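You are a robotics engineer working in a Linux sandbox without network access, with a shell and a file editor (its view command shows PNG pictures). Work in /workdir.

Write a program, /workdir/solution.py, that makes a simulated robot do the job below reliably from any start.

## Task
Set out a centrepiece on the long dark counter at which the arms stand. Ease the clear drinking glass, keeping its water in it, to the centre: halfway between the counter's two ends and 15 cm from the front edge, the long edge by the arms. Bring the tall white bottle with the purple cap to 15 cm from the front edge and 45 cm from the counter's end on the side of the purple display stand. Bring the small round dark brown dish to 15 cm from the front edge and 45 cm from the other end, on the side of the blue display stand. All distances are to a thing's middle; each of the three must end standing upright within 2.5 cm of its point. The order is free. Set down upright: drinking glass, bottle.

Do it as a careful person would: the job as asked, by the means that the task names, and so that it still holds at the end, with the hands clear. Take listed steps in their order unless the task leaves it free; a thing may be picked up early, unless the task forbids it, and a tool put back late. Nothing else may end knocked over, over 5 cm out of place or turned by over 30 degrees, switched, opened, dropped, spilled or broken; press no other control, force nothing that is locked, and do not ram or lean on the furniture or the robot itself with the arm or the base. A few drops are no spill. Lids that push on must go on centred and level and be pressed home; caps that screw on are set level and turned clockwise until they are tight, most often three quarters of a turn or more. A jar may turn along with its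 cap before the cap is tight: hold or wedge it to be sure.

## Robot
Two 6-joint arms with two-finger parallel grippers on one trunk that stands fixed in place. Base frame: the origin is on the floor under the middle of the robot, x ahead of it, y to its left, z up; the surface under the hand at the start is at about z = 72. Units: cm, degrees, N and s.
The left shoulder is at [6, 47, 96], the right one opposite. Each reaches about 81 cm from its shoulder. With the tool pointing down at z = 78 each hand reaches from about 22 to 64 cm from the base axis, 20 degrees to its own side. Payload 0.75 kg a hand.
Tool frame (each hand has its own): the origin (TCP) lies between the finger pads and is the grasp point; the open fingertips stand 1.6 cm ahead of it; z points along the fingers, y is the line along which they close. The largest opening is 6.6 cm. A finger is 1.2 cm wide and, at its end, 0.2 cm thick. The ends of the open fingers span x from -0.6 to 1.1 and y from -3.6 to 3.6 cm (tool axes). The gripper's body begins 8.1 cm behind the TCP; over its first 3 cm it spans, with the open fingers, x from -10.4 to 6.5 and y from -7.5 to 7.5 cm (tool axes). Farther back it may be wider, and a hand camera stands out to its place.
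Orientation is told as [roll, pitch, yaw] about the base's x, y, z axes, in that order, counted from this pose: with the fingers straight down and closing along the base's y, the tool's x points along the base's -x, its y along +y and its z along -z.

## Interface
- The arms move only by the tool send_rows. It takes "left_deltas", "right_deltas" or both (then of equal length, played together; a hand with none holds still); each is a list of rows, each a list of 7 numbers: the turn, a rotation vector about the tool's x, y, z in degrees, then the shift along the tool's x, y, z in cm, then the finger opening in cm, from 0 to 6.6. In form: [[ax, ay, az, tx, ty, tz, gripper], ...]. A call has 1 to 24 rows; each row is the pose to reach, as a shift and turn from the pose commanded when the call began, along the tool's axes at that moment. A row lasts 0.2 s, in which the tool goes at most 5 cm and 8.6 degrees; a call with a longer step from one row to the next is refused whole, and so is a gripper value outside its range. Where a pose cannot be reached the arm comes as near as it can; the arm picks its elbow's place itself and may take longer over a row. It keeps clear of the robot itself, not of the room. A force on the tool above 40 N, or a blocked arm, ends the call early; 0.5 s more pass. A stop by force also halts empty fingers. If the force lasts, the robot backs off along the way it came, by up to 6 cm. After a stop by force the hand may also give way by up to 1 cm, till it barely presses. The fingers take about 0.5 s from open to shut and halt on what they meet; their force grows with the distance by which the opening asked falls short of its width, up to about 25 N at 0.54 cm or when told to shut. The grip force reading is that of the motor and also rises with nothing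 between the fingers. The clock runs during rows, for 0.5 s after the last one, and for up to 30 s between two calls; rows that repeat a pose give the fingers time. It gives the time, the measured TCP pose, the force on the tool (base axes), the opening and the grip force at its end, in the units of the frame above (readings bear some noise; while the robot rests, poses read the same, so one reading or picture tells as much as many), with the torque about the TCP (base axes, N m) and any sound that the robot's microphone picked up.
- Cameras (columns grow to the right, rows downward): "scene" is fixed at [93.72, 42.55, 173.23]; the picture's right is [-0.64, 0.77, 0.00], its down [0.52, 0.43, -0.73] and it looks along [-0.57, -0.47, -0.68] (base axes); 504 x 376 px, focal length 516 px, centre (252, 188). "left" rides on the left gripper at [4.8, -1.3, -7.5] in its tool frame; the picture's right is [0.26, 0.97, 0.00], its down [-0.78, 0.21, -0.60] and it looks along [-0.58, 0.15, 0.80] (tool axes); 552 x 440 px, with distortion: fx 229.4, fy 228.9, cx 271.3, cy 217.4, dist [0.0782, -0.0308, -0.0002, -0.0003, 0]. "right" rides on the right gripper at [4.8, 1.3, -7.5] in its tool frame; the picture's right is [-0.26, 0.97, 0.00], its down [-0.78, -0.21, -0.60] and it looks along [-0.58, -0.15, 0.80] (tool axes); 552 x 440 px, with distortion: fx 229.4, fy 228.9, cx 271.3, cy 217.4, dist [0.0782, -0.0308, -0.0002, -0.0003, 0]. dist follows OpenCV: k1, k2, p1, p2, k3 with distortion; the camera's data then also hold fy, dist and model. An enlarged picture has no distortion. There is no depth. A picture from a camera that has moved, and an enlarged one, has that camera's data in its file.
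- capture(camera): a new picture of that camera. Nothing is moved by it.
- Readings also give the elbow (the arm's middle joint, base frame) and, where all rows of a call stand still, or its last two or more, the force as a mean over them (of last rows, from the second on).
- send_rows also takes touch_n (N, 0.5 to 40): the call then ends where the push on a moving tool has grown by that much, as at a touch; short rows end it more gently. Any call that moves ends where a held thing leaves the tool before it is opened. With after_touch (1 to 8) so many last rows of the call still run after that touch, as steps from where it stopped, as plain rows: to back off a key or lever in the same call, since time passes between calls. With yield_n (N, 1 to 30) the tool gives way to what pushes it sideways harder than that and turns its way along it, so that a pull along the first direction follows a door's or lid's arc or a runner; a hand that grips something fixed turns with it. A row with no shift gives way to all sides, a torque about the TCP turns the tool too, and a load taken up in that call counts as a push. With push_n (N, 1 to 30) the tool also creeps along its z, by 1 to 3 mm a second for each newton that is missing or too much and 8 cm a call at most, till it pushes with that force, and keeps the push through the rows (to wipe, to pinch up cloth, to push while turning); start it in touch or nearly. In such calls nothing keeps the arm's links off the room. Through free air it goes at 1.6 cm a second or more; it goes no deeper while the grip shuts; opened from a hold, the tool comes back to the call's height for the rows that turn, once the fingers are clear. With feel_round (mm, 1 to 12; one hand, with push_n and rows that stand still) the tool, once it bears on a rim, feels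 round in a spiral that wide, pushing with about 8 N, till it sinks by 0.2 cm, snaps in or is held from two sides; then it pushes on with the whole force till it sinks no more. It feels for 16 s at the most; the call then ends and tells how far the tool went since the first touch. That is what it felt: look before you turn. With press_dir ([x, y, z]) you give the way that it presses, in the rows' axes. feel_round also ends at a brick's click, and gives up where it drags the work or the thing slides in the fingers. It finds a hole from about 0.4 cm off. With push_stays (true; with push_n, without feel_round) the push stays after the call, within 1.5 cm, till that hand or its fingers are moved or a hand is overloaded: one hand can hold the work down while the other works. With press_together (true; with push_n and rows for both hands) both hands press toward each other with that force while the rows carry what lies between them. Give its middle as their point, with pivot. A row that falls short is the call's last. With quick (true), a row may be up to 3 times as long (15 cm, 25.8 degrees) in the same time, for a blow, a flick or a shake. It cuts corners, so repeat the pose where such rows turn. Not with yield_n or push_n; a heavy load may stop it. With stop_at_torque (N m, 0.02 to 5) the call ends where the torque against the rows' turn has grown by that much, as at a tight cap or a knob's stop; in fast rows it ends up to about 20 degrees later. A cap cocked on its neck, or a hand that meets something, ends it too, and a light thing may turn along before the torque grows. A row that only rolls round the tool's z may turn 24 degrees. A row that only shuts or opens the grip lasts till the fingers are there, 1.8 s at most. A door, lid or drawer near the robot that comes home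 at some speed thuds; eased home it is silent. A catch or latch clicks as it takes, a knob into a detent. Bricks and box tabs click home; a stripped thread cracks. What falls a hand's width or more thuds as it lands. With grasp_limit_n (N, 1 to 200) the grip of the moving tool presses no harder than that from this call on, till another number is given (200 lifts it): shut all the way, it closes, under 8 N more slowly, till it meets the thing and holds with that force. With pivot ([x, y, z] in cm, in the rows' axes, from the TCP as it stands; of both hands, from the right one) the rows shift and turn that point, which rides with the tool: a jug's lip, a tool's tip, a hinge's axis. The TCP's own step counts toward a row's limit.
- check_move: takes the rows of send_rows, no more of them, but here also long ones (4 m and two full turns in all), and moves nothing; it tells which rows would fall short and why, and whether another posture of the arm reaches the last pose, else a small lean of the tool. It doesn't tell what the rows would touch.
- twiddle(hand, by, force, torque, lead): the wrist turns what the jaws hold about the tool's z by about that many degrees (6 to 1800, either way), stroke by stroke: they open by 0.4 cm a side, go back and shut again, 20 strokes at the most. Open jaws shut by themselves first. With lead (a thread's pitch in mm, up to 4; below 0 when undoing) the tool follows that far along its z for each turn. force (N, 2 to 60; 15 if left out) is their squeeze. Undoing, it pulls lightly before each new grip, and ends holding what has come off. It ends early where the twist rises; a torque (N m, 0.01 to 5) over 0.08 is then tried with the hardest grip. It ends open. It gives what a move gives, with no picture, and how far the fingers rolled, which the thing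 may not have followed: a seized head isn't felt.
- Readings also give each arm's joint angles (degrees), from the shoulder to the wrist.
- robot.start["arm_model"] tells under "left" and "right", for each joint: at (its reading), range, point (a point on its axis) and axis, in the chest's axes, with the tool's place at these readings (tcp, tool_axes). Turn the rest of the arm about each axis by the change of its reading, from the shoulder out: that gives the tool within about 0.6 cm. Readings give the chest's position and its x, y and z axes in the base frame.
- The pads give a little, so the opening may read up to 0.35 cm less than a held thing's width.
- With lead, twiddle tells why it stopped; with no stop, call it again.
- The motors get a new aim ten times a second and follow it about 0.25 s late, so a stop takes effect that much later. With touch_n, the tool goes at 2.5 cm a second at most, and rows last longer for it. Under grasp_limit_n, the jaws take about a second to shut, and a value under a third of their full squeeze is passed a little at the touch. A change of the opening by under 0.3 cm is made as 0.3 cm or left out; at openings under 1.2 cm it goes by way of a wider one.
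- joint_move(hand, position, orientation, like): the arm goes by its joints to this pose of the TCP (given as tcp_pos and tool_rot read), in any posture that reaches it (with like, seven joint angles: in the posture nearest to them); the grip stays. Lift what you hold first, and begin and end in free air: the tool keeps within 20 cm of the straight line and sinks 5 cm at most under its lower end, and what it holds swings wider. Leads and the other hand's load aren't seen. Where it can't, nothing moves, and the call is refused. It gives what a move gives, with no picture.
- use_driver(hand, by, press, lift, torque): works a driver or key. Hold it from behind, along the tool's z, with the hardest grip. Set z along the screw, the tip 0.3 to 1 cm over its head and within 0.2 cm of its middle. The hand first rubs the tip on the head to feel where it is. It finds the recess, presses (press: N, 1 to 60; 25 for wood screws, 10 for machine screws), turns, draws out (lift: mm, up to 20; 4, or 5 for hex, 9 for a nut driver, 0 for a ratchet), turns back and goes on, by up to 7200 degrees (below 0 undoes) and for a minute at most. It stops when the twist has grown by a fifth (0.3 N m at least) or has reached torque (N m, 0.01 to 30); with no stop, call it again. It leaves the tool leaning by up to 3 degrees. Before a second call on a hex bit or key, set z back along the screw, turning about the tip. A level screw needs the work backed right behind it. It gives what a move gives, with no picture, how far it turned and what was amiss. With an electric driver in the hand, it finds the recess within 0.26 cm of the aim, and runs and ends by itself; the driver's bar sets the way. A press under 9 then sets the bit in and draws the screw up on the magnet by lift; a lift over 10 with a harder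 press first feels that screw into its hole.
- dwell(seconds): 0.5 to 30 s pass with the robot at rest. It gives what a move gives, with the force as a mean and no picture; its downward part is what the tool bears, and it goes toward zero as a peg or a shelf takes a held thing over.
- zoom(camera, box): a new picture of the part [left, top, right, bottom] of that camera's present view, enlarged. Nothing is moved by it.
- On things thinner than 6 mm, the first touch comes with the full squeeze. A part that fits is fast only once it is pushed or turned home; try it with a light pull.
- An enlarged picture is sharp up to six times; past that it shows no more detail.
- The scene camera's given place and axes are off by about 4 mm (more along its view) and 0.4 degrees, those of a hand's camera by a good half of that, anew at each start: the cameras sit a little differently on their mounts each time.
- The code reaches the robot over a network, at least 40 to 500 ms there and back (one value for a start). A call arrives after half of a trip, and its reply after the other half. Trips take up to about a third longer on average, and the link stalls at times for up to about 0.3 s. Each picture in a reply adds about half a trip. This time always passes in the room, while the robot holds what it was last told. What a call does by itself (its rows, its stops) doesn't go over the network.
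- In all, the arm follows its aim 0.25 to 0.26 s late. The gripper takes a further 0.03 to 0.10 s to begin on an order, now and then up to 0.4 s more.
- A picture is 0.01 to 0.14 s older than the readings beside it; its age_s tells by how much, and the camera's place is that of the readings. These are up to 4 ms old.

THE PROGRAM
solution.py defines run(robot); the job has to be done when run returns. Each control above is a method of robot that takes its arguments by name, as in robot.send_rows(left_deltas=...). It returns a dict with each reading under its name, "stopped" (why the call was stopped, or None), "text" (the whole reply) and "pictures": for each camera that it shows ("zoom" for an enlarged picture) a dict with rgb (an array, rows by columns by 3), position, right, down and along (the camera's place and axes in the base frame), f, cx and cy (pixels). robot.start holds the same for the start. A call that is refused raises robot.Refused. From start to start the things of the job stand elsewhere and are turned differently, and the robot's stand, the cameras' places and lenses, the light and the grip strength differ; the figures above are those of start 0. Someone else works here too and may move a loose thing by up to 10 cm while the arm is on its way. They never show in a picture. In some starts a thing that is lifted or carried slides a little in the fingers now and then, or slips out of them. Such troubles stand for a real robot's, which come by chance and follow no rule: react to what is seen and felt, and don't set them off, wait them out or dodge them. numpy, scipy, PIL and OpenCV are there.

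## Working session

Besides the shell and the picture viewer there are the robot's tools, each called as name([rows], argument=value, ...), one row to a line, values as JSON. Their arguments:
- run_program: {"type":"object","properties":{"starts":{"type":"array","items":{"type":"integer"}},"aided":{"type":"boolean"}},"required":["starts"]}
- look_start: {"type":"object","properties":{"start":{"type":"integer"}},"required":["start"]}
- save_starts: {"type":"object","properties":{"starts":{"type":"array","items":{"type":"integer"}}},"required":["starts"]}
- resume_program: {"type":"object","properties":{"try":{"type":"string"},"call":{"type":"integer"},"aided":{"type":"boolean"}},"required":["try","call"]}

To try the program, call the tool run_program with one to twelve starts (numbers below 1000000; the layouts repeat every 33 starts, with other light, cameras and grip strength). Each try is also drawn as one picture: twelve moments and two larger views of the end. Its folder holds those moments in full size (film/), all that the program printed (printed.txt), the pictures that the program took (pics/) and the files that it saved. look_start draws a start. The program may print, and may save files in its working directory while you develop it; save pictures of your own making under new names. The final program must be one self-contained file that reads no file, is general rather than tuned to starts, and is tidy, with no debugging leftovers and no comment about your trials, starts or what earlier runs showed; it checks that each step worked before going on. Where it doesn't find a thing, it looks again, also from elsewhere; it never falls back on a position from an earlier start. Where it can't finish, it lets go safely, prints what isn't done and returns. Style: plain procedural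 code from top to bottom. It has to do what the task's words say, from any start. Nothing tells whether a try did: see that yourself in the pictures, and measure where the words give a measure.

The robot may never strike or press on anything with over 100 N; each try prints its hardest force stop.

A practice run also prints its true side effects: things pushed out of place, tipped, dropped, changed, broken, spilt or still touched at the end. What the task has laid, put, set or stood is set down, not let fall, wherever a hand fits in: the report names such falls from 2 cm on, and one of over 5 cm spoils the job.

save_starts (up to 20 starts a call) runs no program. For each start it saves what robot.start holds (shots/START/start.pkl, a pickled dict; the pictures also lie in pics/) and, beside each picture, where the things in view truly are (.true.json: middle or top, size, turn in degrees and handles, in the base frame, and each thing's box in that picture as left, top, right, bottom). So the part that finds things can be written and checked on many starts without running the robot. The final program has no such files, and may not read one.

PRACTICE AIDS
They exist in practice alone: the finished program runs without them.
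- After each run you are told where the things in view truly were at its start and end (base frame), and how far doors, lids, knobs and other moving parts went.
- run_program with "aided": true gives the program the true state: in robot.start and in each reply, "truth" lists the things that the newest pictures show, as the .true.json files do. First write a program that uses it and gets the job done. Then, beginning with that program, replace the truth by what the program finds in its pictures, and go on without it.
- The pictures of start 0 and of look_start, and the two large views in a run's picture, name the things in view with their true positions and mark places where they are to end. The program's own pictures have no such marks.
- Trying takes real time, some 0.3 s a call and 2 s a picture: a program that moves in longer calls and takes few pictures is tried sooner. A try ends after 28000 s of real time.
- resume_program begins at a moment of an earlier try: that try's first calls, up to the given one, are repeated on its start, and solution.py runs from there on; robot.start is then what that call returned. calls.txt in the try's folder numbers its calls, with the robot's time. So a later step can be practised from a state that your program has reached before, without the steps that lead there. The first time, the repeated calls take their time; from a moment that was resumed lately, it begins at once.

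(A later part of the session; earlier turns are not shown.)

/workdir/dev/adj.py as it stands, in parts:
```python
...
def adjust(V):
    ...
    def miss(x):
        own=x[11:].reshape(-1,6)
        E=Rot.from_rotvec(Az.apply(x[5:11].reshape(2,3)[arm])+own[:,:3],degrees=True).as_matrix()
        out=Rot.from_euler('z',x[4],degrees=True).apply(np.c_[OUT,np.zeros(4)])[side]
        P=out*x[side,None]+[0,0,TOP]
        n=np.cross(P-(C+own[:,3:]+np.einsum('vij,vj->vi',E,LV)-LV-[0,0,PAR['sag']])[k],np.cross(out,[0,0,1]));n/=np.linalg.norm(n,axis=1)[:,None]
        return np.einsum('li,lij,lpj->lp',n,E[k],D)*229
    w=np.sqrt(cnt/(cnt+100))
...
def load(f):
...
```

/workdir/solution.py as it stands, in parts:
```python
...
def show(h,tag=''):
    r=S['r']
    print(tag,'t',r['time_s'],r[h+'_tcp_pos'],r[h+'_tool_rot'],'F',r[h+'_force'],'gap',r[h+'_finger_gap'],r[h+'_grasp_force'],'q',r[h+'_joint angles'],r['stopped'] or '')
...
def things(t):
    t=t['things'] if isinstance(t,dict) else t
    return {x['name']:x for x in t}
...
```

View /workdir/v/z.png

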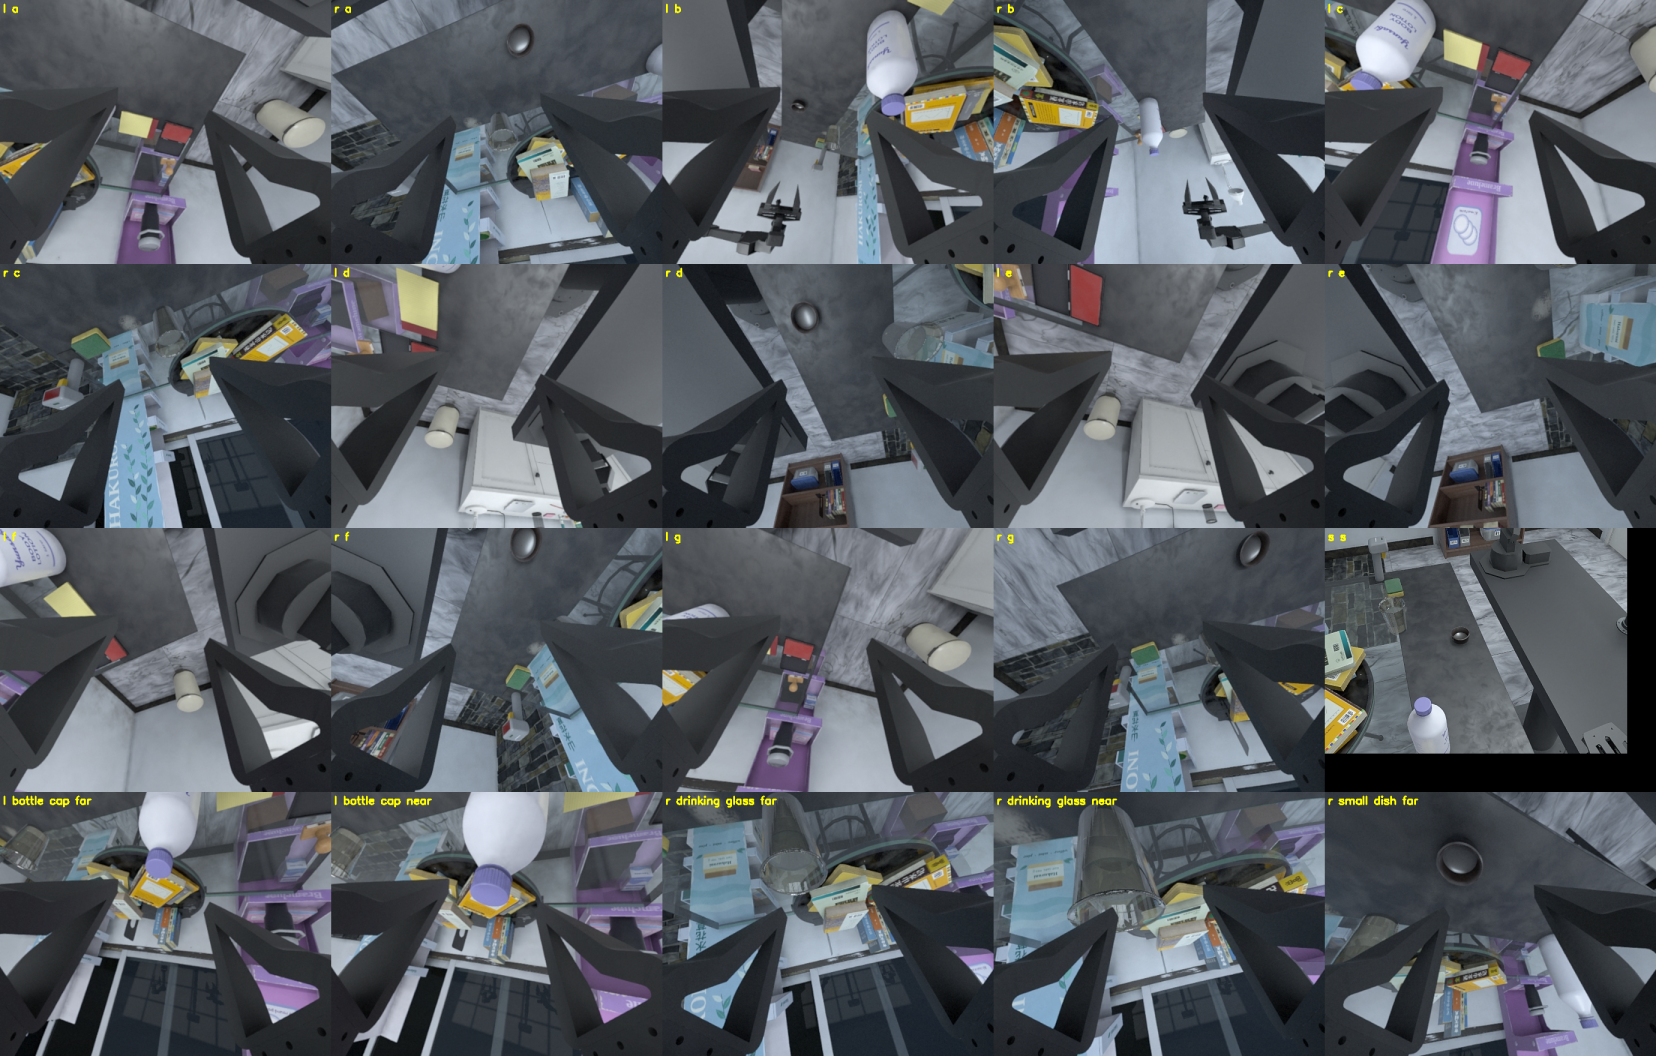

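```bash
cd /workdir; python - <<'E'
import pickle
s=pickle.load(open('shots/0/start.pkl','rb'))
print(s.keys())
m=s['arm_model']
for k,v in m['right'].items():
    if isinstance(v,list) and isinstance(v[0],dict):
        for j in v: print(j)
    else: print(k,v)
E
grep -i -m5 -A3 "check" runs/00[23]*/printed.txt | cut -c1-400 | head -30; cat dev/e2.py | head -70
```

```text
dict_keys(['stopped', 'text', 'time_s', 'left_tcp_pos', 'left_tool_rot', 'left_force', 'left_torque', 'left_finger_gap', 'left_grasp_force', 'left_joint angles', 'left_elbow', 'right_tcp_pos', 'right_tool_rot', 'right_force', 'right_torque', 'right_finger_gap', 'right_grasp_force', 'right_joint angles', 'right_elbow', 'chest position', 'chest axes', 'pictures', 'arm_model'])
at [11.64, -18.88, 0.0, 122.73, -0.13, 76.59, 11.53]
range [[-175.0, 175.0], [-104.0, 70.0], [0.0, 0.0], [2.0, 178.0], [-175.0, 175.0], [-105.0, 126.0], [-175.0, 175.0]]
point [[6.0, -47.0, -4.8], [6.0, -47.0, 0.0], [6.0, -47.0, 0.0], [2.01, -47.82, 30.31], [21.03, -43.9, 25.53], [30.54, -41.94, 23.14], [30.47, -41.98, 12.66]]
axis [[0.0, 0.0, 1.0], [-0.2018, 0.9794, 0.0], [0.0, 0.0, 0.0], [-0.2018, 0.9794, 0.0], [0.951, 0.1959, -0.2392], [-0.2023, 0.9793, -0.0022], [-0.0069, -0.0037, -1.0]]
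slides [False, False, False, False, False, False, False]
tcp [30.41, -42.02, 3.16]
tool_axes [[-1.0, -0.0016, 0.0061], [-0.0016, 1.0, -0.0037], [-0.0061, -0.0037, -1.0]]
def run(robot):
    init(robot)
    for h in ('left','right'):
        p=pose(h)[0]
        if p[2]<102: move(h,[p[0],p[1],102])
    for h,s in (('left',1),('right',-1)):
        move(h,[32,s*30,106],ori(0),step=4)
    for h,s in (('right',-1),('left',1)):
        for k,(p,yaw,tilt) in enumerate([((34,15,104),0,10),((32,32,108),0,0),((36,50,108),0,0),((38,25,106),90,0),((38,45,110),90,10),((38,38,112),90,30),((38,45,110),0,0),((38,45,112),-90,25),((38,22,108),-90,25),((30,47,110),0,0)]):
            move(h,np.array(p)*[1,s,1],ori(yaw*s,tilt),step=4.5); show(h,str(k))
            snap(h,str(k))
    snap('scene')
    save()
```

```bash
cd /workdir; ls runs/005_start34 runs/005_start34/pics | head -30; du -sh runs/005_start34/*; df -h . | tail -1; head -5 runs/005_start34/calls.txt | cut -c1-200; cat runs/005_start34/pics/$(ls runs/005_start34/pics | grep json | sed -n 5p) | cut -c1-600; grep -h -i "short" runs/00[23]*/printed.txt | cut -c1-700 | head -5
```

```text
runs/005_start34:
calls.txt
film
film.png
log.pkl
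pics
printed.txt
solution.py

runs/005_start34/pics:
000_left.json
000_left.png
000_right.json
000_right.png
000_scene.json
000_scene.png
003_left.json
003_left.png
004_right.json
004_right.png
007_left.json
007_left.png
008_right.json
008_right.png
010_left.json
010_left.png
011_right.json
011_right.png
014_left.json
014_left.png
4.0K	runs/005_start34/calls.txt
2.7M	runs/005_start34/film
1.2M	runs/005_start34/film.png
14M	runs/005_start34/log.pkl
7.5M	runs/005_start34/pics
0	runs/005_start34/printed.txt
4.0K	runs/005_start34/solution.py
/dev/vda        252G  2.1G   80G   3% /
1 0.9 s send_rows
2 3.0 s send_rows
3 3.2 s capture
4 3.5 s capture
5 6.8 s send_rows
{"position": [27.06, -28.66, 115.21], "right": [0.2548, 0.9669, 0.0082], "down": [0.7625, -0.2061, 0.6133], "along": [0.5947, -0.1501, -0.7898], "f": 229.4, "cx": 271.3, "cy": 217.4, "fy": 228.9, "dist": [0.0782, -0.0308, -0.0002, -0.0003, 0], "model": "radial", "age_s": 0.039}
left hand would fall short: row 2 (row 2: the arm is stretched; short by 57.2 cm and 0.0 degrees; no clear posture reaches the last pose from here) dict_keys(['stopped', 'text', 'left hand would fall short', 'truth', 'pictures'])
right hand would fall short: row 1 (row 1: the arm would meet the robot's body; short by 1.3 cm and 0.0 degrees; no clear posture reaches the last pose from here; it does with the tool turned by [-11.0, 11.0, 0.0] degrees about the base axes) dict_keys(['stopped', 'text', 'right hand would fall short', 'truth', 'pictures'])
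```

```bash
cd /workdir/dev; cat > main.py <<'E'
"""Set out a centrepiece: bottle, glass and dish in a row along the dark counter.

The hand cameras survey the counter. Its edges give the three goals and show how far each hand is
skewed from its readings. One thing at a time is then sighted from close by, gripped (the bottle by
its cap, glass and dish by the rim), carried just above the counter and set down by touch. A new
survey checks every move. Units: cm, degrees, N; places are in the base frame.
"""
from itertools import permutations

import cv2
import numpy as np
from numpy.linalg import norm
from scipy.ndimage import map_coordinates
from scipy.optimize import least_squares
from scipy.sparse import coo_matrix
from scipy.sparse.csgraph import dijkstra
from scipy.spatial.transform import Rotation

# The job.
TOP = 72.0
FROM_FRONT, FROM_END = 15.0, 45.0
NEAR_ENOUGH, ALLOWED = 1.4, 2.5
MAX_MOVES = 14

# The things. ring: height and radius of the top edge; grip: TCP height and distance from the middle;
# held: finger gaps that mean a good hold; far: how far back the hand first looks; sure: least score.
THINGS = {
    'bottle': dict(radius=4.4, foot=4.4, ring=(97.1, 1.75), grip=(96.2, 0.0), opening=6.6,
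                   held=(2.6, 4.2), far=12.0, sure=0.25, tilts=(15, 25, 35, 45)),
    'glass': dict(radius=4.6, foot=4.0, ring=(84.35, 4.4), grip=(83.0, 4.25), opening=4.2,
                  held=(0.15, 1.3), far=13.0, sure=0.17, tilts=(10, 18, 26, 34)),
    'dish': dict(radius=3.4, foot=3.4, ring=(75.2, 3.15), grip=(74.9, 3.05), opening=3.4,
                 held=(0.1, 1.3), far=16.0, sure=0.25, tilts=(2, 10, 20, 30)),
}
WATER_RING = (80.6, 3.2)

# The robot.
SIDE = {'left': 1, 'right': -1}
SHOULDER = {hand: np.array([6.0, 47.0 * side, 96.0]) for hand, side in SIDE.items()}
TOOL_DOWN = np.diag([-1.0, 1.0, -1.0])
TOOL_LENGTH, LONGEST_REACH, OPEN = 20.0, 59.5, 6.6
SAG = np.array([0.0, 0.0, 0.35])
PLATE_FRONT, PLATE_TOP = 17.0, 84.0
TRAVEL_HEIGHT, LIFT, NEAR = 104.0, 2.0, 5.0
SWINGS = np.arange(-90, 91, 10)
FINGER = np.array([[-0.6, 0, 1.7], [1.2, 0, 1.7], [1.2, 0.4, 1.7], [-1.6, 0, -7], [2, 0, -3],
                   [2, 9, -3], [-1.6, 9, -7]])
HAND = np.array([[x, y, z] for x in np.linspace(-10.4, 6.5, 6) for y in np.linspace(-7.5, 7.5, 5)
                 for z in (-8.1, -14, -21)] + [[0, y * (1.2 - z / 3), z] for y in (-2, 2) for z in (0, -4)])

# Survey poses of the left hand (x, y, z, heading, tilt); the right hand mirrors them.
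PARK = (30, 47, 110, 0, 0)
EDGE_POSES = [(32, 30, 107, 45, 0), (38, 42, 108, 90, 0), (38, 24, 106, 90, 0), (32, 28, 107, 0, 0)]
THING_POSES = [(24, 32, 122, -30, 15), (38, 25, 108, -90, 25), (30, 54, 121, -90, 20), PARK]
SPARE_POSES = [(36, 52, 116, 30, 15), (42, 34, 114, 0, 20), (30, 20, 116, -20, 10), (34, 38, 116, -60, 10), PARK]

# The counter's front, back, left and right edge: outward normals and the bands searched for them.
OUTWARD = np.array([[-1.0, 0], [1, 0], [0, 1], [0, -1]])
EDGE_MIDDLE, EDGE_SLACK = np.array([-24.0, 55, 62, 62]), np.array([8.0, 8, 14, 14])
IMPOSSIBLE = 1000.0


# ---------------------------------------------------------------- poses and moves

def about_z(degrees):
    return Rotation.from_euler('z', degrees, degrees=True).as_matrix()


def tool_axes(heading, tilt):
    """Tool axes with the fingers leaning from straight down toward the heading, closing level."""
    return about_z(heading) @ Rotation.from_euler('y', -tilt, degrees=True).as_matrix() @ TOOL_DOWN


def bearing(hand, point):
    """Direction of a point as seen from the hand's shoulder."""
    return np.degrees(np.arctan2(point[1] - SHOULDER[hand][1], point[0] - SHOULDER[hand][0]))


def read_pose(job, hand):
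    reading = job['reading']
    turn = Rotation.from_euler('xyz', reading[hand + '_tool_rot'], degrees=True).as_matrix()
    return np.array(reading[hand + '_tcp_pos']), turn @ TOOL_DOWN


def arm_axes(hand, tcp, axes):
    """Axes that swing with the arm; a hand's skew is nearly constant in them."""
    return about_z(bearing(hand, tcp - TOOL_LENGTH * axes[:, 2]))


def skew(job, hand, tcp, axes):
    """Rotation that takes the hand as it is read to the hand as it is."""
    return Rotation.from_rotvec(arm_axes(hand, tcp, axes) @ job['skew'][hand], degrees=True).as_matrix()


def true_pose(job, hand):
    tcp, axes = read_pose(job, hand)
    return tcp - SAG, skew(job, hand, tcp, axes) @ axes


def step_to(job, hand, tcp, axes):
    """Turn and shift, in the tool's present axes, that bring the hand to a true pose."""
    now, now_axes = read_pose(job, hand)
    turn = Rotation.from_matrix(now_axes.T @ skew(job, hand, tcp, axes).T @ axes)
    return np.r_[turn.as_rotvec(degrees=True), now_axes.T @ (tcp + SAG - now)]


def send(job, steps, count, **options):
    """Play each hand's step in equal rows. True unless the robot stopped early."""
    rows = {hand + '_deltas': [(step * k / count).tolist() + [job['opening'][hand]] for k in range(1, count + 1)]
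            for hand, step in steps.items()}
    job['reading'] = job['robot'].send_rows(**rows, **options)
    if job['reading']['stopped']:
        print('A move was stopped:', job['reading']['stopped'])
    return not job['reading']['stopped']


def move(job, poses, pace=4.0):
    """Take hands straight to poses {hand: (tcp, axes)}, by about pace cm a row."""
    steps = {hand: step_to(job, hand, *pose) for hand, pose in poses.items()}
    count = max(max(norm(step[:3]) / min(8.0, 2.5 * pace), norm(step[3:]) / pace) for step in steps.values())
    return send(job, steps, int(np.clip(np.ceil(count), 2, 24)))


def set_fingers(job, hand, opening):
    job['opening'][hand] = opening
    send(job, {hand: np.zeros(6)}, 2)


def rise(job, hand):
    """Bring the hand straight up to where it clears everything on the counter."""
    tcp, axes = true_pose(job, hand)
    if tcp[2] < TRAVEL_HEIGHT - 1:
        move(job, {hand: (np.r_[tcp[:2], TRAVEL_HEIGHT], axes)})


def survey_pose(hand, pose):
    x, y, z, heading, tilt = pose
    return np.array([x, y * SIDE[hand], z], float), tool_axes(heading * SIDE[hand], tilt)


# ---------------------------------------------------------------- pictures

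def project(view, points):
    seen = (points - view['place']) @ view['axes'].T @ view['lens'].T
    return seen[..., :2] / np.maximum(seen[..., 2:], 1e-3)


def rays(view, pixels):
    ways = np.concatenate([pixels, np.ones_like(pixels[..., :1])], -1) @ np.linalg.inv(view['lens']).T @ view['axes']
    return ways / norm(ways, axis=-1, keepdims=True)


def on_counter(view, pixels):
    ways = rays(view, pixels)
    return (view['place'] + ways * (TOP - view['place'][2]) / np.minimum(ways[..., 2:], -1e-3))[..., :2]


def look(job, camera):
    """Take a picture; give it undistorted, with its camera's data and the fingers masked out."""
    picture = job['robot'].capture(camera=camera)['pictures'][camera]
    lens = np.array([[picture['f'], 0, picture['cx']], [0, picture.get('fy', picture['f']), picture['cy']], [0, 0, 1]])
    distortion = np.array(picture.get('dist', np.zeros(5)), float)
    rgb = cv2.undistort(picture['rgb'], lens, distortion)
    usable = cv2.undistort(np.ones(rgb.shape[:2], np.uint8), lens, distortion)
    view = dict(camera=camera, lens=lens, place=np.array(picture['position']),
                axes=np.array([picture['right'], picture['down'], picture['along']]),
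                gray=np.log(rgb.mean(2, dtype=np.float32) + 12),
                hsv=cv2.cvtColor(cv2.GaussianBlur(rgb.astype(np.float32) / 255, (0, 0), 1), cv2.COLOR_RGB2HSV))
    if camera in SIDE:
        tcp, axes = view['hand'] = read_pose(job, camera)
        for side in (1, -1):
            finger = (FINGER + [0, job['reading'][camera + '_finger_gap'] / 2, 0]) * [1, side, 1]
            cv2.fillConvexPoly(usable, cv2.convexHull(project(view, tcp + finger @ axes.T).astype(np.int32)), 0)
    view['usable'] = cv2.erode(usable, np.ones((9, 9), np.uint8), borderValue=0).astype(np.float32)
    return view


def corrected(job, view):
    """The view with its camera where the hand's skew and sag truly put it."""
    if view['camera'] not in SIDE:
        return view
    tcp, axes = view['hand']
    turn = skew(job, view['camera'], tcp, axes)
    return dict(view, place=tcp - SAG + turn @ (view['place'] - tcp), axes=view['axes'] @ turn.T)


def survey(job, poses):
    """Take both hands through mirrored poses; give their pictures."""
    views = []
    for pose in poses:
        move(job, {hand: survey_pose(hand, pose) for hand in SIDE})
        views += [look(job, hand) for hand in SIDE]
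    return views


def from_above(view, image, grid, z):
    """The image laid on a level plane; grid is (corner, shape, cell size), rows along x."""
    corner, shape, cell = grid
    origin = np.r_[corner, z] - view['place']
    warp = view['lens'] @ view['axes'] @ np.c_[[0, cell, 0], [cell, 0, 0], origin]
    plan = cv2.warpPerspective(image, warp, tuple(shape[::-1]), flags=cv2.INTER_LINEAR | cv2.WARP_INVERSE_MAP)
    rows, columns = np.ogrid[:shape[0], :shape[1]]
    plan[warp[2, 0] * columns + warp[2, 1] * rows + warp[2, 2] < 1] = 0
    return plan


def cells(grid):
    corner, shape, cell = grid
    return corner + cell * np.indices(shape).transpose(1, 2, 0)


def grid_between(low, high, cell):
    return np.asarray(low, float), tuple(int(n) for n in np.ceil(np.subtract(high, low) / cell) + 1), cell


def ramp(value, zero, one):
    return np.clip((value - zero) / (one - zero), 0, 1)


def coloured(view, hue, spread):
    """How much each pixel shows a clear colour near this hue."""
    hues, saturation, value = cv2.split(view['hsv'])
    return ramp(np.abs(hues - hue), spread + 10, spread) * ramp(saturation, 0.14, 0.22) * ramp(value, 0.15, 0.25)


def counter_tone(view):
    """Brightness of the dark top in this view."""
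    grid = grid_between((30, -40), (48, 40), 2.0)
    seen = from_above(view, view['usable'], grid, TOP) > 0.99
    return np.median(from_above(view, view['gray'], grid, TOP)[seen]) if seen.any() else np.median(view['gray'])


# ---------------------------------------------------------------- the counter

def edge_points(view):
    """Pixels, with their outward normals, where the plain dark top gives way to something brighter."""
    gray = cv2.GaussianBlur(view['gray'], (0, 0), 1.0)
    slope = np.dstack(np.gradient(gray)[::-1])
    steepness = norm(slope, axis=2)
    rows, columns = np.nonzero((steepness > 0.025) & (view['usable'] > 0))
    pixels, normals = np.c_[columns, rows].astype(float), slope[rows, columns] / steepness[rows, columns, None]
    before, here, after, *inside, outside = [
        map_coordinates(image, (pixels + k * normals).T[::-1], order=1, mode='nearest')
        for image, offsets in ((steepness, (-1, 0, 1)), (gray, (-4, -6, -8, -10, -12, 4))) for k in offsets]
    keep = ((here > before) & (here >= after) & (np.ptp(inside, axis=0) < np.minimum(0.2, 3 * here))
            & (np.abs(np.mean(inside, 0) - counter_tone(view)) < 0.5) & (outside > np.max(inside, 0) + 0.1))
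    pixels += normals * (0.5 * (before - after) / np.minimum(before - 2 * here + after, -1e-9))[:, None]
    return pixels[keep], normals[keep]


def straight_runs(pixels, normals):
    """Up to three straight lines among edge pixels, each as (two pixels on it, pixel count)."""
    runs = []
    while len(pixels) >= 25 and len(runs) < 3:
        agree = (np.abs(normals @ pixels.T - (normals * pixels).sum(1)[:, None]) < 2) & (normals @ normals.T > 0.95)
        members = agree[agree.sum(1).argmax()]
        for _ in range(4):
            if members.sum() < 3:
                return runs
            middle = pixels[members].mean(0)
            along, across = np.linalg.svd(pixels[members] - middle, full_matrices=False)[2]
            off = np.abs((pixels - middle) @ across)
            members = (off < 1) & (np.abs(normals @ across) > 0.9)
        if members.sum() < 25:
            break
        spread = np.std(pixels[members] @ along)
        runs.append((middle + np.outer([-spread, spread], along), members.sum()))
        pixels, normals = pixels[off > 2.5], normals[off > 2.5]
    return runs


def edge_lines(view):
    """Lines in the view that may be the counter's edges, each as (edge, two pixels, pixel count)."""
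    pixels, normals = edge_points(view)
    places = on_counter(view, pixels)
    along = on_counter(view, pixels + 0.5 * normals @ [[0, 1], [-1, 0]]) - places
    along /= norm(along, axis=1, keepdims=True)
    out = on_counter(view, pixels + 0.5 * normals) - places
    out -= along * (out * along).sum(1, keepdims=True)
    distance, height = norm(places - view['place'][:2], axis=1), view['place'][2] - TOP
    slack = EDGE_SLACK + 0.1 * (distance[:, None] ** 2 + height ** 2) / height
    beyond = places @ OUTWARD.T - EDGE_MIDDLE
    fits = ((np.abs(along @ OUTWARD.T) < 0.35) & (out @ OUTWARD.T > 0) & (beyond > -slack)
            & ((beyond < slack).all(1) & (distance < 75))[:, None])
    return [(edge, *run) for edge in range(4) for run in straight_runs(pixels[fits[:, edge]], normals[fits[:, edge]])]


def measure_counter(job, views):
    """Fit the counter's edges and the hands' skews together. True if every edge that counts is well seen."""
    lines = [(index, *line) for index, view in enumerate(views) for line in edge_lines(view)]
    if {line[1] for line in lines} != {0, 1, 2, 3}:
        return False
    source, edge, pixels, count = map(np.array, zip(*lines))
    ways = np.array([rays(views[index], two) for index, two in zip(source, pixels)])
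    pivot = np.array([view['hand'][0] for view in views])
    lever = np.array([view['place'] for view in views]) - pivot
    swing = np.array([arm_axes(view['camera'], *view['hand']) for view in views])
    arm = [list(SIDE).index(view['camera']) for view in views]

    # Unknowns: four edge distances, the counter's turn, two skews, a small turn and shift of each view.
    def misses(unknown):
        own = unknown[11:].reshape(-1, 6)
        skews = np.einsum('vij,vj->vi', swing, unknown[5:11].reshape(2, 3)[arm]) + own[:, :3]
        turns = Rotation.from_rotvec(skews, degrees=True).as_matrix()
        eyes = pivot - SAG + np.einsum('vij,vj->vi', turns, lever) + own[:, 3:]
        out = (OUTWARD @ about_z(unknown[4])[:, :2].T)[edge]
        planes = np.cross(out * unknown[edge, None] + [0, 0, TOP] - eyes[source], np.cross(out, [0, 0, 1]))
        planes /= norm(planes, axis=1, keepdims=True)
        return views[0]['lens'][0, 0] * np.einsum('li,lij,lpj->lp', planes, turns[source], ways)

    def residuals(unknown, scale):
        miss = misses(unknown)
        size = (miss ** 2).sum(1, keepdims=True) + 1e-9
        miss *= 4 * np.sqrt(np.log1p(size / scale ** 2) / size * (count / (count + 100))[:, None])
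        return np.r_[miss.ravel(), (unknown[:4] - EDGE_MIDDLE) / 30, unknown[4] / 3, unknown[5:11] / 2.5,
                     (unknown[11:].reshape(-1, 6) / np.repeat([0.45, 0.25], 3)).ravel()]

    rough = np.array([on_counter(views[index], two).mean(0) @ OUTWARD[e] for index, e, two in zip(source, edge, pixels)])
    unknown = np.zeros(11 + 6 * len(views))
    unknown[:4] = [np.median(np.repeat(rough[edge == e], count[edge == e])) for e in range(4)]
    for scale in (12, 5, 2, 1):
        unknown = least_squares(residuals, unknown, args=(scale,), max_nfev=30).x
    job['edges'], job['counter_axes'] = unknown[:4], about_z(unknown[4])[:2, :2]
    job['skew'] = dict(zip(SIDE, unknown[5:11].reshape(2, 3)))
    agreeing = np.abs(misses(unknown)).max(1) < 1.5
    return all(len(set(source[agreeing & (edge == e)])) >= 2 for e in (0, 2, 3))


def inside_edges(job, places):
    """How far places lie inside the front, back, left and right edge of the dark top."""
    return job['edges'] - places @ job['counter_axes'] @ OUTWARD.T


def counter_grid(job, cell):
    """A grid over the counter, as far back as the arms reach."""
    front, _, left, right = job['edges']
    return grid_between((-front, -right), (76, left), cell)


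def find_goals(job, views):
    """The three points; the bottle's lies toward the purple stand, the dish's toward the blue one."""
    front, back, left, right = job['edges']
    behind = grid_between((back, -right), (back + 40, left), 1.0)
    purple, blue = [sum(from_above(view, coloured(view, hue, 20) * view['usable'], behind, TOP) for view in views).sum(0)
                    for hue in (280, 195)]
    across = np.arange(len(purple))
    ends = [left - FROM_END, FROM_END - right]
    if purple @ across * blue.sum() < blue @ across * purple.sum():
        ends.reverse()
    along = dict(bottle=ends[0], glass=(left - right) / 2, dish=ends[1])
    return {name: job['counter_axes'] @ [FROM_FRONT - front, y] for name, y in along.items()}


def find_clutter(job, views):
    """Places on the dark top that no view shows as bare and that are none of the three things."""
    grid = counter_grid(job, 1.0)
    places, bare, seen = cells(grid), 0, 0
    for view in views:
        odd = (np.abs(view['gray'] - counter_tone(view)) > 0.6) | (view['hsv'][..., 1] > 0.28)
        usable = from_above(view, view['usable'], grid, TOP) > 0.99
        seen += usable
        bare += usable & (from_above(view, odd.astype(np.float32), grid, TOP) < 0.1)
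    clutter = (seen >= 3) & (bare < 0.2 * seen) & (inside_edges(job, places).min(-1) > 1.5)
    for name, place in job['places'].items():
        clutter &= norm(places - place, axis=-1) > THINGS[name]['radius'] + 3
    return places[clutter]


# ---------------------------------------------------------------- the things

def ring_match(view, grid, z, radius, width):
    """How evenly edges follow a level circle round each cell, and what share of that circle is in view."""
    corner, shape, cell = grid
    pad = int(radius / cell) + 3
    wide = (corner - pad * cell, (shape[0] + 2 * pad, shape[1] + 2 * pad), cell)
    usable = from_above(view, view['usable'], wide, z)
    dx, dy = np.gradient(cv2.GaussianBlur(from_above(view, view['gray'], wide, z), (0, 0), 0.8), np.float32(cell))
    straight, slanted, energy = [cv2.GaussianBlur(part, (0, 0), width / cell)
                                 for part in (dx * dx - dy * dy, 2 * dx * dy, dx * dx + dy * dy)]
    straight, slanted = [part * usable / (energy + 0.08 ** 2) for part in (straight, slanted)]
    match, seen = np.zeros((2, 8) + shape, np.float32)
    for k, angle in enumerate(np.arange(64) * np.pi / 32):
        row, column = pad + round(radius / cell * np.cos(angle)), pad + round(radius / cell * np.sin(angle))
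        cut = np.s_[row:row + shape[0], column:column + shape[1]]
        match[k // 8] += straight[cut] * float(np.cos(2 * angle)) + slanted[cut] * float(np.sin(2 * angle))
        seen[k // 8] += usable[cut]
    total = seen.sum(0) + 1e-3
    mean = match.sum(0) / total
    unevenness = np.sqrt(((match / (seen + 1e-3) - mean) ** 2 * seen).sum(0) / total)
    return mean - 0.7 * unevenness, total / 64


def band_mean(view, image, grid, z, inner, outer):
    """Mean of the image over a level ring-shaped band round each cell."""
    corner, shape, cell = grid
    pad = int(outer / cell) + 1
    wide = (corner - pad * cell, (shape[0] + 2 * pad, shape[1] + 2 * pad), cell)
    distance = cell * norm(np.indices((2 * pad + 1,) * 2) - pad, axis=0)
    band = ((distance >= inner) & (distance <= outer)).astype(np.float32)
    total, weight = [cv2.filter2D(from_above(view, part, wide, z), -1, band)[pad:-pad, pad:-pad]
                     for part in (image * view['usable'], view['usable'])]
    return total / (np.abs(weight) + 1e-2)


def likeness(view, name, grid):
    """How much the view looks as if the thing stood upright at each cell, and how much of it would show."""
    z, radius = THINGS[name]['ring']
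    if name == 'bottle':
        purple = coloured(view, 250, 22)
        white = ramp(view['gray'] - counter_tone(view), 0.2, 0.5) * ramp(view['hsv'][..., 1], 0.25, 0.15)
        cap = band_mean(view, purple, grid, z - 0.8, 0, 1.5) * (1 - band_mean(view, purple, grid, z - 0.8, 3.5, 5))
        body = 1 - band_mean(view, 1 - white, grid, z - 8, 0, 3)
        return cap * (0.3 + 0.7 * body), from_above(view, view['usable'], grid, z)
    match, share = ring_match(view, grid, z, radius, 0.15)
    if name == 'glass':
        water, water_share = ring_match(view, grid, *WATER_RING, 0.15)
        return 0.65 * match + 0.35 * water * water_share, share
    dark = band_mean(view, ramp(view['gray'] - counter_tone(view), 0.1, -0.2), grid, z, 1.5, 3)
    return match * (0.4 + 0.6 * dark), share


def find_things(job, views):
    """Set job['places'] to the middles of the things that the views agree on."""
    grid = counter_grid(job, 0.2)
    places, tolerance = cells(grid), cv2.getStructuringElement(cv2.MORPH_ELLIPSE, (7, 7))
    job['places'] = {}
    for name, thing in THINGS.items():
        total = weights = 0
        for view in views:
            score, share = likeness(view, name, grid)
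            slant = norm(places - view['place'][:2], axis=2) / (view['place'][2] - min(thing['ring'][0], 85))
            weight = ramp(share, 0.5, 0.8) * ramp(slant, 2.5, 1.5)
            total += cv2.dilate(score * (weight > 0), tolerance) * weight
            weights += weight
        score = cv2.GaussianBlur(total / (weights + 1), (0, 0), 2)
        for place in job['places'].values():
            score[norm(places - place, axis=2) < 6] = 0
        if score.max() > thing['sure']:
            job['places'][name] = places[np.unravel_index(score.argmax(), score.shape)]


def locate_things(job, views):
    """Find the three things in the views; where one is missing, look again from elsewhere."""
    views = [corrected(job, view) for view in views + [look(job, 'scene')]]
    find_things(job, views)
    if len(job['places']) < len(THINGS):
        find_things(job, views + [corrected(job, view) for view in survey(job, SPARE_POSES)])


def sight(job, hand, name, guess, span):
    """Middle of the thing's top edge from one close picture, or None if it isn't near the guess."""
    view = corrected(job, look(job, hand))
    z, radius = THINGS[name]['ring']
    best, found = 0.25, None
    for rise_by in np.arange(-1, 1.1, 0.2) if name == 'bottle' else [0]:
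        grid = grid_between(guess - span, guess + span, radius / 40)
        score, share = ring_match(view, grid, z + rise_by, radius, radius / 35)
        score = score * ramp(share, 0.2, 0.5) - 0.05 * rise_by ** 2
        if score.max() > best:
            best, found = score.max(), np.r_[cells(grid)[np.unravel_index(score.argmax(), score.shape)], rise_by]
    return found


# ---------------------------------------------------------------- planning

def hold_pose(name, hand, place, side, tilt, swing):
    """Pose that holds the thing at a place; swing is the heading counted from the arm's direction."""
    height, out = THINGS[name]['grip']
    axes = tool_axes(bearing(hand, place) + swing, tilt)
    return np.r_[place, height] + side * out * axes[:, 1], axes


def hold_costs(name, hand, place, others):
    """How cramped or strained each hold of the thing at a place is, by side, tilt and swing."""
    thing = THINGS[name]
    tilts = np.array(thing['tilts'])
    axes = about_z(bearing(hand, place) + SWINGS) @ np.array([tool_axes(0, tilt) for tilt in tilts])[:, None]
    tcp = np.r_[place, thing['grip'][0]] + np.multiply.outer([1, -1], thing['grip'][1] * axes[..., 1])
    body = tcp[..., None, :] + HAND @ axes.swapaxes(-1, -2)
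    room = np.maximum(body[..., 0] - PLATE_FRONT, body[..., 2] - PLATE_TOP).min(-1) + 1
    for other, at in others.items():
        beside = norm(body[..., :2] - at, axis=-1) - THINGS[other]['radius']
        room = np.minimum(room, np.maximum(beside, body[..., 2] - THINGS[other]['ring'][0]).min(-1))
        if norm(place - at) < thing['foot'] + THINGS[other]['foot'] + 2.5:
            room = np.minimum(room, norm(place - at) - thing['foot'] - THINGS[other]['foot'])
    wrists = [tcp - (TOOL_LENGTH + back) * axes[..., 2] - SHOULDER[hand] for back in (0, thing['far'])]
    reach, reach_out = norm(wrists, axis=-1).max(0), norm(np.array(wrists)[..., :2], axis=-1).min(0)
    cost = (np.maximum(5 - room, 0) ** 2 + (np.maximum(reach - 52, 0) / 2) ** 2 + (np.maximum(18 - reach_out, 0) / 3) ** 2
            + (SWINGS / 60) ** 2 + ((tilts[:, None] - tilts[1]) / 15) ** 2)
    return cost + IMPOSSIBLE * ((room < 1.2) | (reach > LONGEST_REACH))


def rank_holds(name, path, others):
    """Ways to hold the thing along a path, best first: (cost, hand, side, tilt, swing at each point)."""
    first, last = np.indices((len(SWINGS),) * 2)
    swings = np.rint(np.linspace(first, last, len(path), axis=-1)).astype(int)
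    holds = []
    for hand in SIDE:
        costs = np.stack([hold_costs(name, hand, place, others) for place in path], -1)[..., swings, range(len(path))]
        costs = costs[..., 0] + costs[..., -1] + costs.max(-1) + 0.05 * np.abs(last - first)
        for side, tilt in np.ndindex(costs.shape[:2]):
            best = np.unravel_index(costs[side, tilt].argmin(), first.shape)
            holds.append((costs[side, tilt][best], hand, (1, -1)[side], THINGS[name]['tilts'][tilt], SWINGS[swings[best]]))
    return sorted(holds, key=lambda hold: hold[0])


def without(places, name):
    return {other: place for other, place in places.items() if other != name}


def sequence_cost(places, moves):
    """Cost of making the moves (name, target) one after the other; early trouble weighs most."""
    total = 0
    for done, (name, target) in enumerate(moves):
        total += (15 + rank_holds(name, [places[name], target], without(places, name))[0][0]) * (1 - 0.01 * done)
        places = {**places, name: target}
    return total


def next_move(job, names):
    """The thing to move next and where to: its goal, or a spare spot if the things are in each other's way."""
    plans = list(permutations([(name, job['goals'][name]) for name in names]))
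    costs = [sequence_cost(job['places'], plan) for plan in plans]
    if min(costs) > 35 * len(names):
        spots = [(name, job['places'][name] + 12 * about_z(angle)[:2, 0]) for name in names for angle in range(0, 360, 45)]
        detours = [((name, spot),) + plan for name, spot in spots if inside_edges(job, spot).min() > 8 for plan in plans]
        plans, costs = plans + detours, costs + [sequence_cost(job['places'], plan) for plan in detours]
    return plans[np.argmin(costs)][0]


def find_path(job, name, start, target):
    """Points some 4 cm apart that lead the thing round the others, over the dark top where it can."""
    grid = counter_grid(job, 1.0)
    places, foot = cells(grid), THINGS[name]['foot']
    inside = inside_edges(job, places) - foot
    cost = 1 + 0.5 * ramp(inside[..., 1], 2, -2) + 20 * ramp(inside[..., [0, 2, 3]].min(-1), 4, 0) ** 2
    if len(job['clutter']):
        cost += 20 * ramp(norm(places[..., None, :] - job['clutter'], axis=-1).min(-1) - foot, 5, 0) ** 2
    for other, at in without(job['places'], name).items():
        gap = norm(places - at, axis=-1) - foot - THINGS[other]['foot']
        taller = THINGS[other]['ring'][0] > THINGS[name]['ring'][0]
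        cost += 100 * ramp(gap, 5, 0) ** 2 + 3 * ramp(gap, 15 if taller else 8, 0) ** 2
    index, cost, places = np.arange(cost.size).reshape(cost.shape), cost.ravel(), places.reshape(-1, 2)
    hops = [(0, 1), (1, 0), (1, 1), (1, -1), (1, 2), (1, -2), (2, 1), (2, -1)]
    tails = np.tile(index[:-2, 2:-2].ravel(), len(hops))
    heads = tails + np.repeat(np.dot(hops, [index.shape[1], 1]), len(tails) // len(hops))
    lengths = norm(places[heads] - places[tails], axis=1) * (cost[heads] + cost[tails])
    node, end = [norm(places - point, axis=1).argmin() for point in (start, target)]
    _, onward = dijkstra(coo_matrix((lengths, (tails, heads)), (cost.size,) * 2), False, end, True)
    points = [start]
    while onward[node] >= 0 and onward[node] != end:
        node = onward[node]
        points.append(places[node])
    points = np.array(points + [target])
    covered = np.r_[0, norm(np.diff(points, axis=0), axis=1).cumsum()]
    marks = np.linspace(0, covered[-1], int(covered[-1] / 4) + 2)
    return np.c_[np.interp(marks, covered, points[:, 0]), np.interp(marks, covered, points[:, 1])]


def backed(pose, distance):
    tcp, axes = pose
    return tcp - distance * axes[:, 2], axes


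def raised(pose, height):
    return pose[0] + [0, 0, height], pose[1]


def overhead(pose):
    return raised(pose, max(TRAVEL_HEIGHT - pose[0][2], 0))


def choose_hold(job, name, path):
    """The best hold that the robot confirms it can keep along the path, or None."""
    for cost, hand, side, tilt, swings in rank_holds(name, path, without(job['places'], name))[:8]:
        poses = [hold_pose(name, hand, place, side, tilt, swing) for place, swing in zip(path, swings)]
        far = backed(poses[0], THINGS[name]['far'])
        route = [overhead(far), far] + poses[:-1:3] + [poses[-1], backed(poses[-1], THINGS[name]['far'])]
        rows = [step_to(job, hand, *pose).tolist() + [THINGS[name]['opening']] for pose in route]
        if cost < IMPOSSIBLE and 'row' not in str(job['robot'].check_move(**{hand + '_deltas': rows}).get(hand + ' hand would fall short')):
            return hand, side, tilt, swings
    return None


# ---------------------------------------------------------------- handling

def approach(job, name, hand, pose):
    """Bring the open fingers round the thing by sight. Give the pose reached, or None if the thing isn't there."""
    thing, planned = THINGS[name], job['places'][name]
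    far = backed(pose, thing['far'])
    if not move(job, {hand: overhead(far)}):
        return None
    set_fingers(job, hand, thing['opening'])
    if not move(job, {hand: far}, 3):
        return None
    found = sight(job, hand, name, planned, 3.5)
    for _ in range(3):
        if found is None:
            return None
        grasp = pose[0] + found - np.r_[planned, 0], pose[1]
        if not move(job, {hand: backed(grasp, NEAR)}, 1.5):
            return None
        last, found = found, sight(job, hand, name, found[:2], 2.5)
        if found is not None and norm(found - last) < 1.2:
            break
    else:
        return None
    grasp = pose[0] + found - np.r_[planned, 0], pose[1]
    if not (move(job, {hand: backed(grasp, 2)}, 1) and move(job, {hand: grasp}, 0.7)):
        return None
    return grasp


def holding(job, name, hand):
    least, most = THINGS[name]['held']
    return least < job['reading'][hand + '_finger_gap'] < most


def carry(job, name, hand, poses):
    """Lift the thing a little and take it through the poses. False if the hold is lost or the way is barred."""
    for _ in range(3):
        if not (move(job, {hand: raised(poses[0], LIFT)}, 0.6) and holding(job, name, hand)):
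            return False
        if true_pose(job, hand)[0][2] > poses[0][0][2] + LIFT - 0.6:
            break
    for pose in poses[1:] + poses[-1:]:
        if not (move(job, {hand: raised(pose, LIFT)}, 1.0) and holding(job, name, hand)):
            return False
    return True


def let_go(job, hand):
    """Lower what the hand holds till the counter bears it, open the fingers and draw the hand clear."""
    name, job['holds'][hand] = job['holds'][hand], None
    if name:
        if holding(job, name, hand):
            down = read_pose(job, hand)[1].T @ [0, 0, -1]
            send(job, {hand: np.zeros(6)}, 12, push_n=2, press_dir=down.tolist())
        set_fingers(job, hand, THINGS[name]['opening'])
    pose = true_pose(job, hand)
    if pose[0][2] < TRAVEL_HEIGHT - 1:
        move(job, {hand: backed(pose, 7)}, 1.2)
        rise(job, hand)


def bring(job, name, target):
    """Move one thing to a target. False if there is no safe way to try it."""
    path = find_path(job, name, job['places'][name], target)
    hold = choose_hold(job, name, path)
    if hold is None:
        return False
    hand, side, tilt, swings = hold
    poses = [hold_pose(name, hand, place, side, tilt, swing) for place, swing in zip(path, swings)]
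    grasp = approach(job, name, hand, poses[0])
    if grasp is None:
        print(f'The {name} is not where it was; looking for it again.')
    else:
        job['holds'][hand] = name
        set_fingers(job, hand, 0.0)
        higher = true_pose(job, hand)[0][2] - poses[0][0][2]
        if not (holding(job, name, hand) and carry(job, name, hand, [raised(pose, higher) for pose in [(np.r_[grasp[0][:2], poses[0][0][2]], grasp[1])] + poses[1:]])):
            print(f'The hold on the {name} failed; letting go and looking again.')
    let_go(job, hand)
    return True


def off_goal(job):
    return {name: norm(place - job['goals'][name]) for name, place in job['places'].items()}


def set_out(job):
    """Measure the counter, then move things and look again until all three stand at their goals."""
    for hand in SIDE:
        rise(job, hand)
    views = survey(job, EDGE_POSES + THING_POSES)
    if not measure_counter(job, views):
        views += survey(job, SPARE_POSES + EDGE_POSES + [PARK])
        if not measure_counter(job, views):
            print("The counter's edges were not found.")
            return
    locate_things(job, views)
    views = [corrected(job, view) for view in views]
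    job['goals'], job['clutter'] = find_goals(job, views), find_clutter(job, views)
    stuck = set()
    for _ in range(MAX_MOVES):
        names = [name for name, miss in off_goal(job).items() if miss > NEAR_ENOUGH and name not in stuck]
        if not names:
            break
        name, target = next_move(job, names)
        if bring(job, name, target):
            stuck.clear()
            locate_things(job, survey(job, THING_POSES))
        else:
            stuck.add(name)


def run(robot):
    job = dict(robot=robot, reading=robot.start, skew={hand: np.zeros(3) for hand in SIDE},
               opening=dict.fromkeys(SIDE, OPEN), holds=dict.fromkeys(SIDE), places={}, goals={})
    try:
        set_out(job)
    except robot.Refused as refusal:
        print('The robot refused a call:', refusal)
        for hand in SIDE:
            let_go(job, hand)
    misses = off_goal(job)
    for name in THINGS:
        if name not in misses:
            print(f'Not done: the {name} was not found standing on the counter.')
        else:
            print(f"{'Done' if misses[name] < ALLOWED else 'Not done'}: the {name} is {misses[name]:.1f} cm from its point.")
E
cat > footer.py <<'E'


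# ================= development logging (not part of the final program)
import pickle as _pickle, time as _time, traceback as _tb, types as _types
_LOG = []
_STATE = dict(n=0, job=None)
def _wrap_fn(name, keep):
    f = globals()[name]
    def g(*a, **k):
        t = _time.process_time(); n0 = _STATE['n']
        if isinstance(a[0], dict) and 'robot' in a[0]: _STATE['job'] = a[0]
        _LOG.append(dict(kind='enter', fn=name, n=n0))
        r = f(*a, **k)
        _LOG.append(dict(kind='fn', fn=name, n0=n0, n=_STATE['n'], cpu=_time.process_time() - t, data=keep(a, r)))
        return r
    globals()[name] = g
for _n, _k in dict(
    measure_counter=lambda a, r: dict(ok=r, **{k: a[0].get(k) for k in ('edges', 'counter_axes', 'skew')}),
    find_things=lambda a, r: dict(a[0]['places']), find_goals=lambda a, r: r, find_clutter=lambda a, r: r,
    sight=lambda a, r: (a[1], a[2], a[3], r), next_move=lambda a, r: r, find_path=lambda a, r: r,
    choose_hold=lambda a, r: (a[1], r), approach=lambda a, r: (a[1], r), carry=lambda a, r: (a[1], r), let_go=lambda a, r: a[1],
    survey=lambda a, r: len(r)).items():
    _wrap_fn(_n, _k)
_run = run
def run(robot):
    aided = 'truth' in robot.start
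    def call(name):
        def f(**k):
            r = getattr(robot, name)(**k); _STATE['n'] += 1
            e = dict(kind='call', call=name, n=_STATE['n'], args=k, reply={a: b for a, b in r.items() if a not in ('pictures', 'text')})
            job = _STATE['job']
            if aided and name == 'send_rows' and job and len([x for x in k if x.endswith('deltas')]) == 1:
                hand = [x for x in k if x.endswith('deltas')][0][:-7]
                if r[hand + '_tcp_pos'][2] < 102:
                    e['truth'] = robot.capture(camera=hand)['truth']; _STATE['n'] += 1
            _LOG.append(e)
            return r
        return f
    proxy = _types.SimpleNamespace(start=robot.start, Refused=robot.Refused, **{n: call(n) for n in ('send_rows', 'capture', 'check_move', 'dwell', 'zoom')})
    _LOG.append(dict(kind='start', reply={a: b for a, b in robot.start.items() if a not in ('pictures', 'text')}))
    try:
        _run(proxy)
    except Exception:
        _tb.print_exc()
    finally:
        _pickle.dump(_LOG, open('log.pkl', 'wb'))
E
cat main.py footer.py > ../solution.py
cat > off1.py <<'E'
# offline test of main.py's perception on the 005 logs
import pickle,glob,time,types,numpy as np
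import main as m
np.set_printoptions(precision=2,suppress=True,linewidth=200)
N={'glass':'drinking glass','dish':'small dish','bottle':'bottle cap'}
def th(t): return {x['name']:x for x in (t['things'] if isinstance(t,dict) else t)}
for f in sorted(glob.glob('../runs/005*/log.pkl'))[:4]:
    M=pickle.load(open(f,'rb'));T={}
    job=dict(skew={h:np.zeros(3) for h in m.SIDE})
    def look(p):
        job['reading']=p['read'];job['robot']=types.SimpleNamespace(capture=lambda camera:dict(pictures={camera:p}))
        return m.look(job,p['cam'])
    V=[look(p) for p in M]
    for p in M:T.update(th(p['truth']))
    t0=time.time();ok=m.measure_counter(job,V[:14]);t1=time.time()
    W=[m.corrected(job,v) for v in V[:15]]
    m.find_things(job,W);t2=time.time()
    job['goals']=m.find_goals(job,W[:14]);job['clutter']=m.find_clutter(job,W[:14])
    t=T['table top']['top'];xf=round(t[0]-35.7)
    print(f[8:19],ok,job['goals']['glass']-[xf+15,t[1]],job['goals']['bottle']-[xf+15,t[1]+17],{k:v-T[N[k]]['centre'][:2] for k,v in job['places'].items()},len(job['clutter']),round(t1-t0,1),round(t2-t1,1))
    t0=time.time();name,target=m.next_move(job,list(job['places']));t1=time.time()
    path=m.find_path(job,name,job['places'][name],target)
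    print('  ',name,target,len(path),m.rank_holds(name,path,m.without(job['places'],name))[0],round(t1-t0,1),round(time.time()-t1,1))
    for p in M[15:]:
        k=[a for a in N if p['tag'].startswith(N[a])][0];look(p);tr=np.array(T[N[k]]['centre'][:2])
        r=m.sight(job,p['cam'],k,tr,3);print('   ',p['tag'],None if r is None else r-np.r_[tr,0],end='')
    print()
E
python off1.py
```

```text
005_start34 True [ 0.61 -0.08] [0.51 0.28] {'bottle': array([0.25, 1.03]), 'glass': array([ 0.05, -0.77]), 'dish': array([ 0.45, -0.67])} 63 0.8 1.9
   bottle [39.51  7.28] 5 (np.float64(0.0), 'left', 1, 25, array([0, 0, 0, 0, 0])) 0.1 0.0
    bottle cap far [ 0.33 -0.07 -0.6 ]    bottle cap near [-0.11 -0.29 -0.2 ]    drinking glass far [ 0.08 -0.14  0.  ]    drinking glass near [-0.8  0.3  0. ]    small dish far [-0.09 -0.24  0.  ]
005_start36 True [0.17 0.2 ] [0.06 0.26] {'bottle': array([-0.53, -0.41]), 'glass': array([ 0.07, -0.21]), 'dish': array([-0.03, -0.61])} 61 0.6 1.9
   glass [39.17  0.2 ] 13 (np.float64(0.0005957063317850327), 'right', -1, 18, array([0, 0, 0, 0, 0, 0, 0, 0, 0, 0, 0, 0, 0])) 0.1 0.0
    bottle cap far [-0.29  0.11 -0.6 ]    bottle cap near [ 0.06 -0.07 -0.8 ]    drinking glass far [0.19 0.41 0.  ]    drinking glass near [-0.47  0.63  0.  ]    small dish far [-1.19  0.15  0.  ]
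005_start37 True [0.18 0.2 ] [0.22 0.38] {'bottle': array([0.3 , 0.39]), 'glass': array([-0.3 ,  0.39]), 'dish': array([-0.3 ,  0.29])} 55 0.7 1.8
   bottle [39.22  7.38] 5 (np.float64(0.0), 'left', 1, 25, array([0, 0, 0, 0, 0])) 0.1 0.0
    bottle cap far [ 0.11 -0.59 -0.2 ]    bottle cap near [-0.02 -0.55 -0.  ]    drinking glass far [-0.25 -0.14  0.  ]    drinking glass near [-0.25 -0.14  0.  ]    small dish far [-0.4 -0.4  0. ]
005_start39 True [ 0.42 -0.22] [0.47 0.21] {'bottle': array([0.24, 0.55]), 'glass': array([-0.16, -0.85]), 'dish': array([-0.06, -0.65])} 58 0.7 1.8
   bottle [39.47 12.21] 3 (np.float64(0.0), 'left', 1, 25, array([0, 0, 0])) 0.1 0.0
    bottle cap far [ 0.54  0.54 -1.  ]    bottle cap near [ 0.54  0.41 -1.  ]    drinking glass far [-0.36 -0.8   0.  ]    drinking glass near [-0.25 -0.58  0.  ]    small dish far [-0.09 -1.11  0.  ]
```

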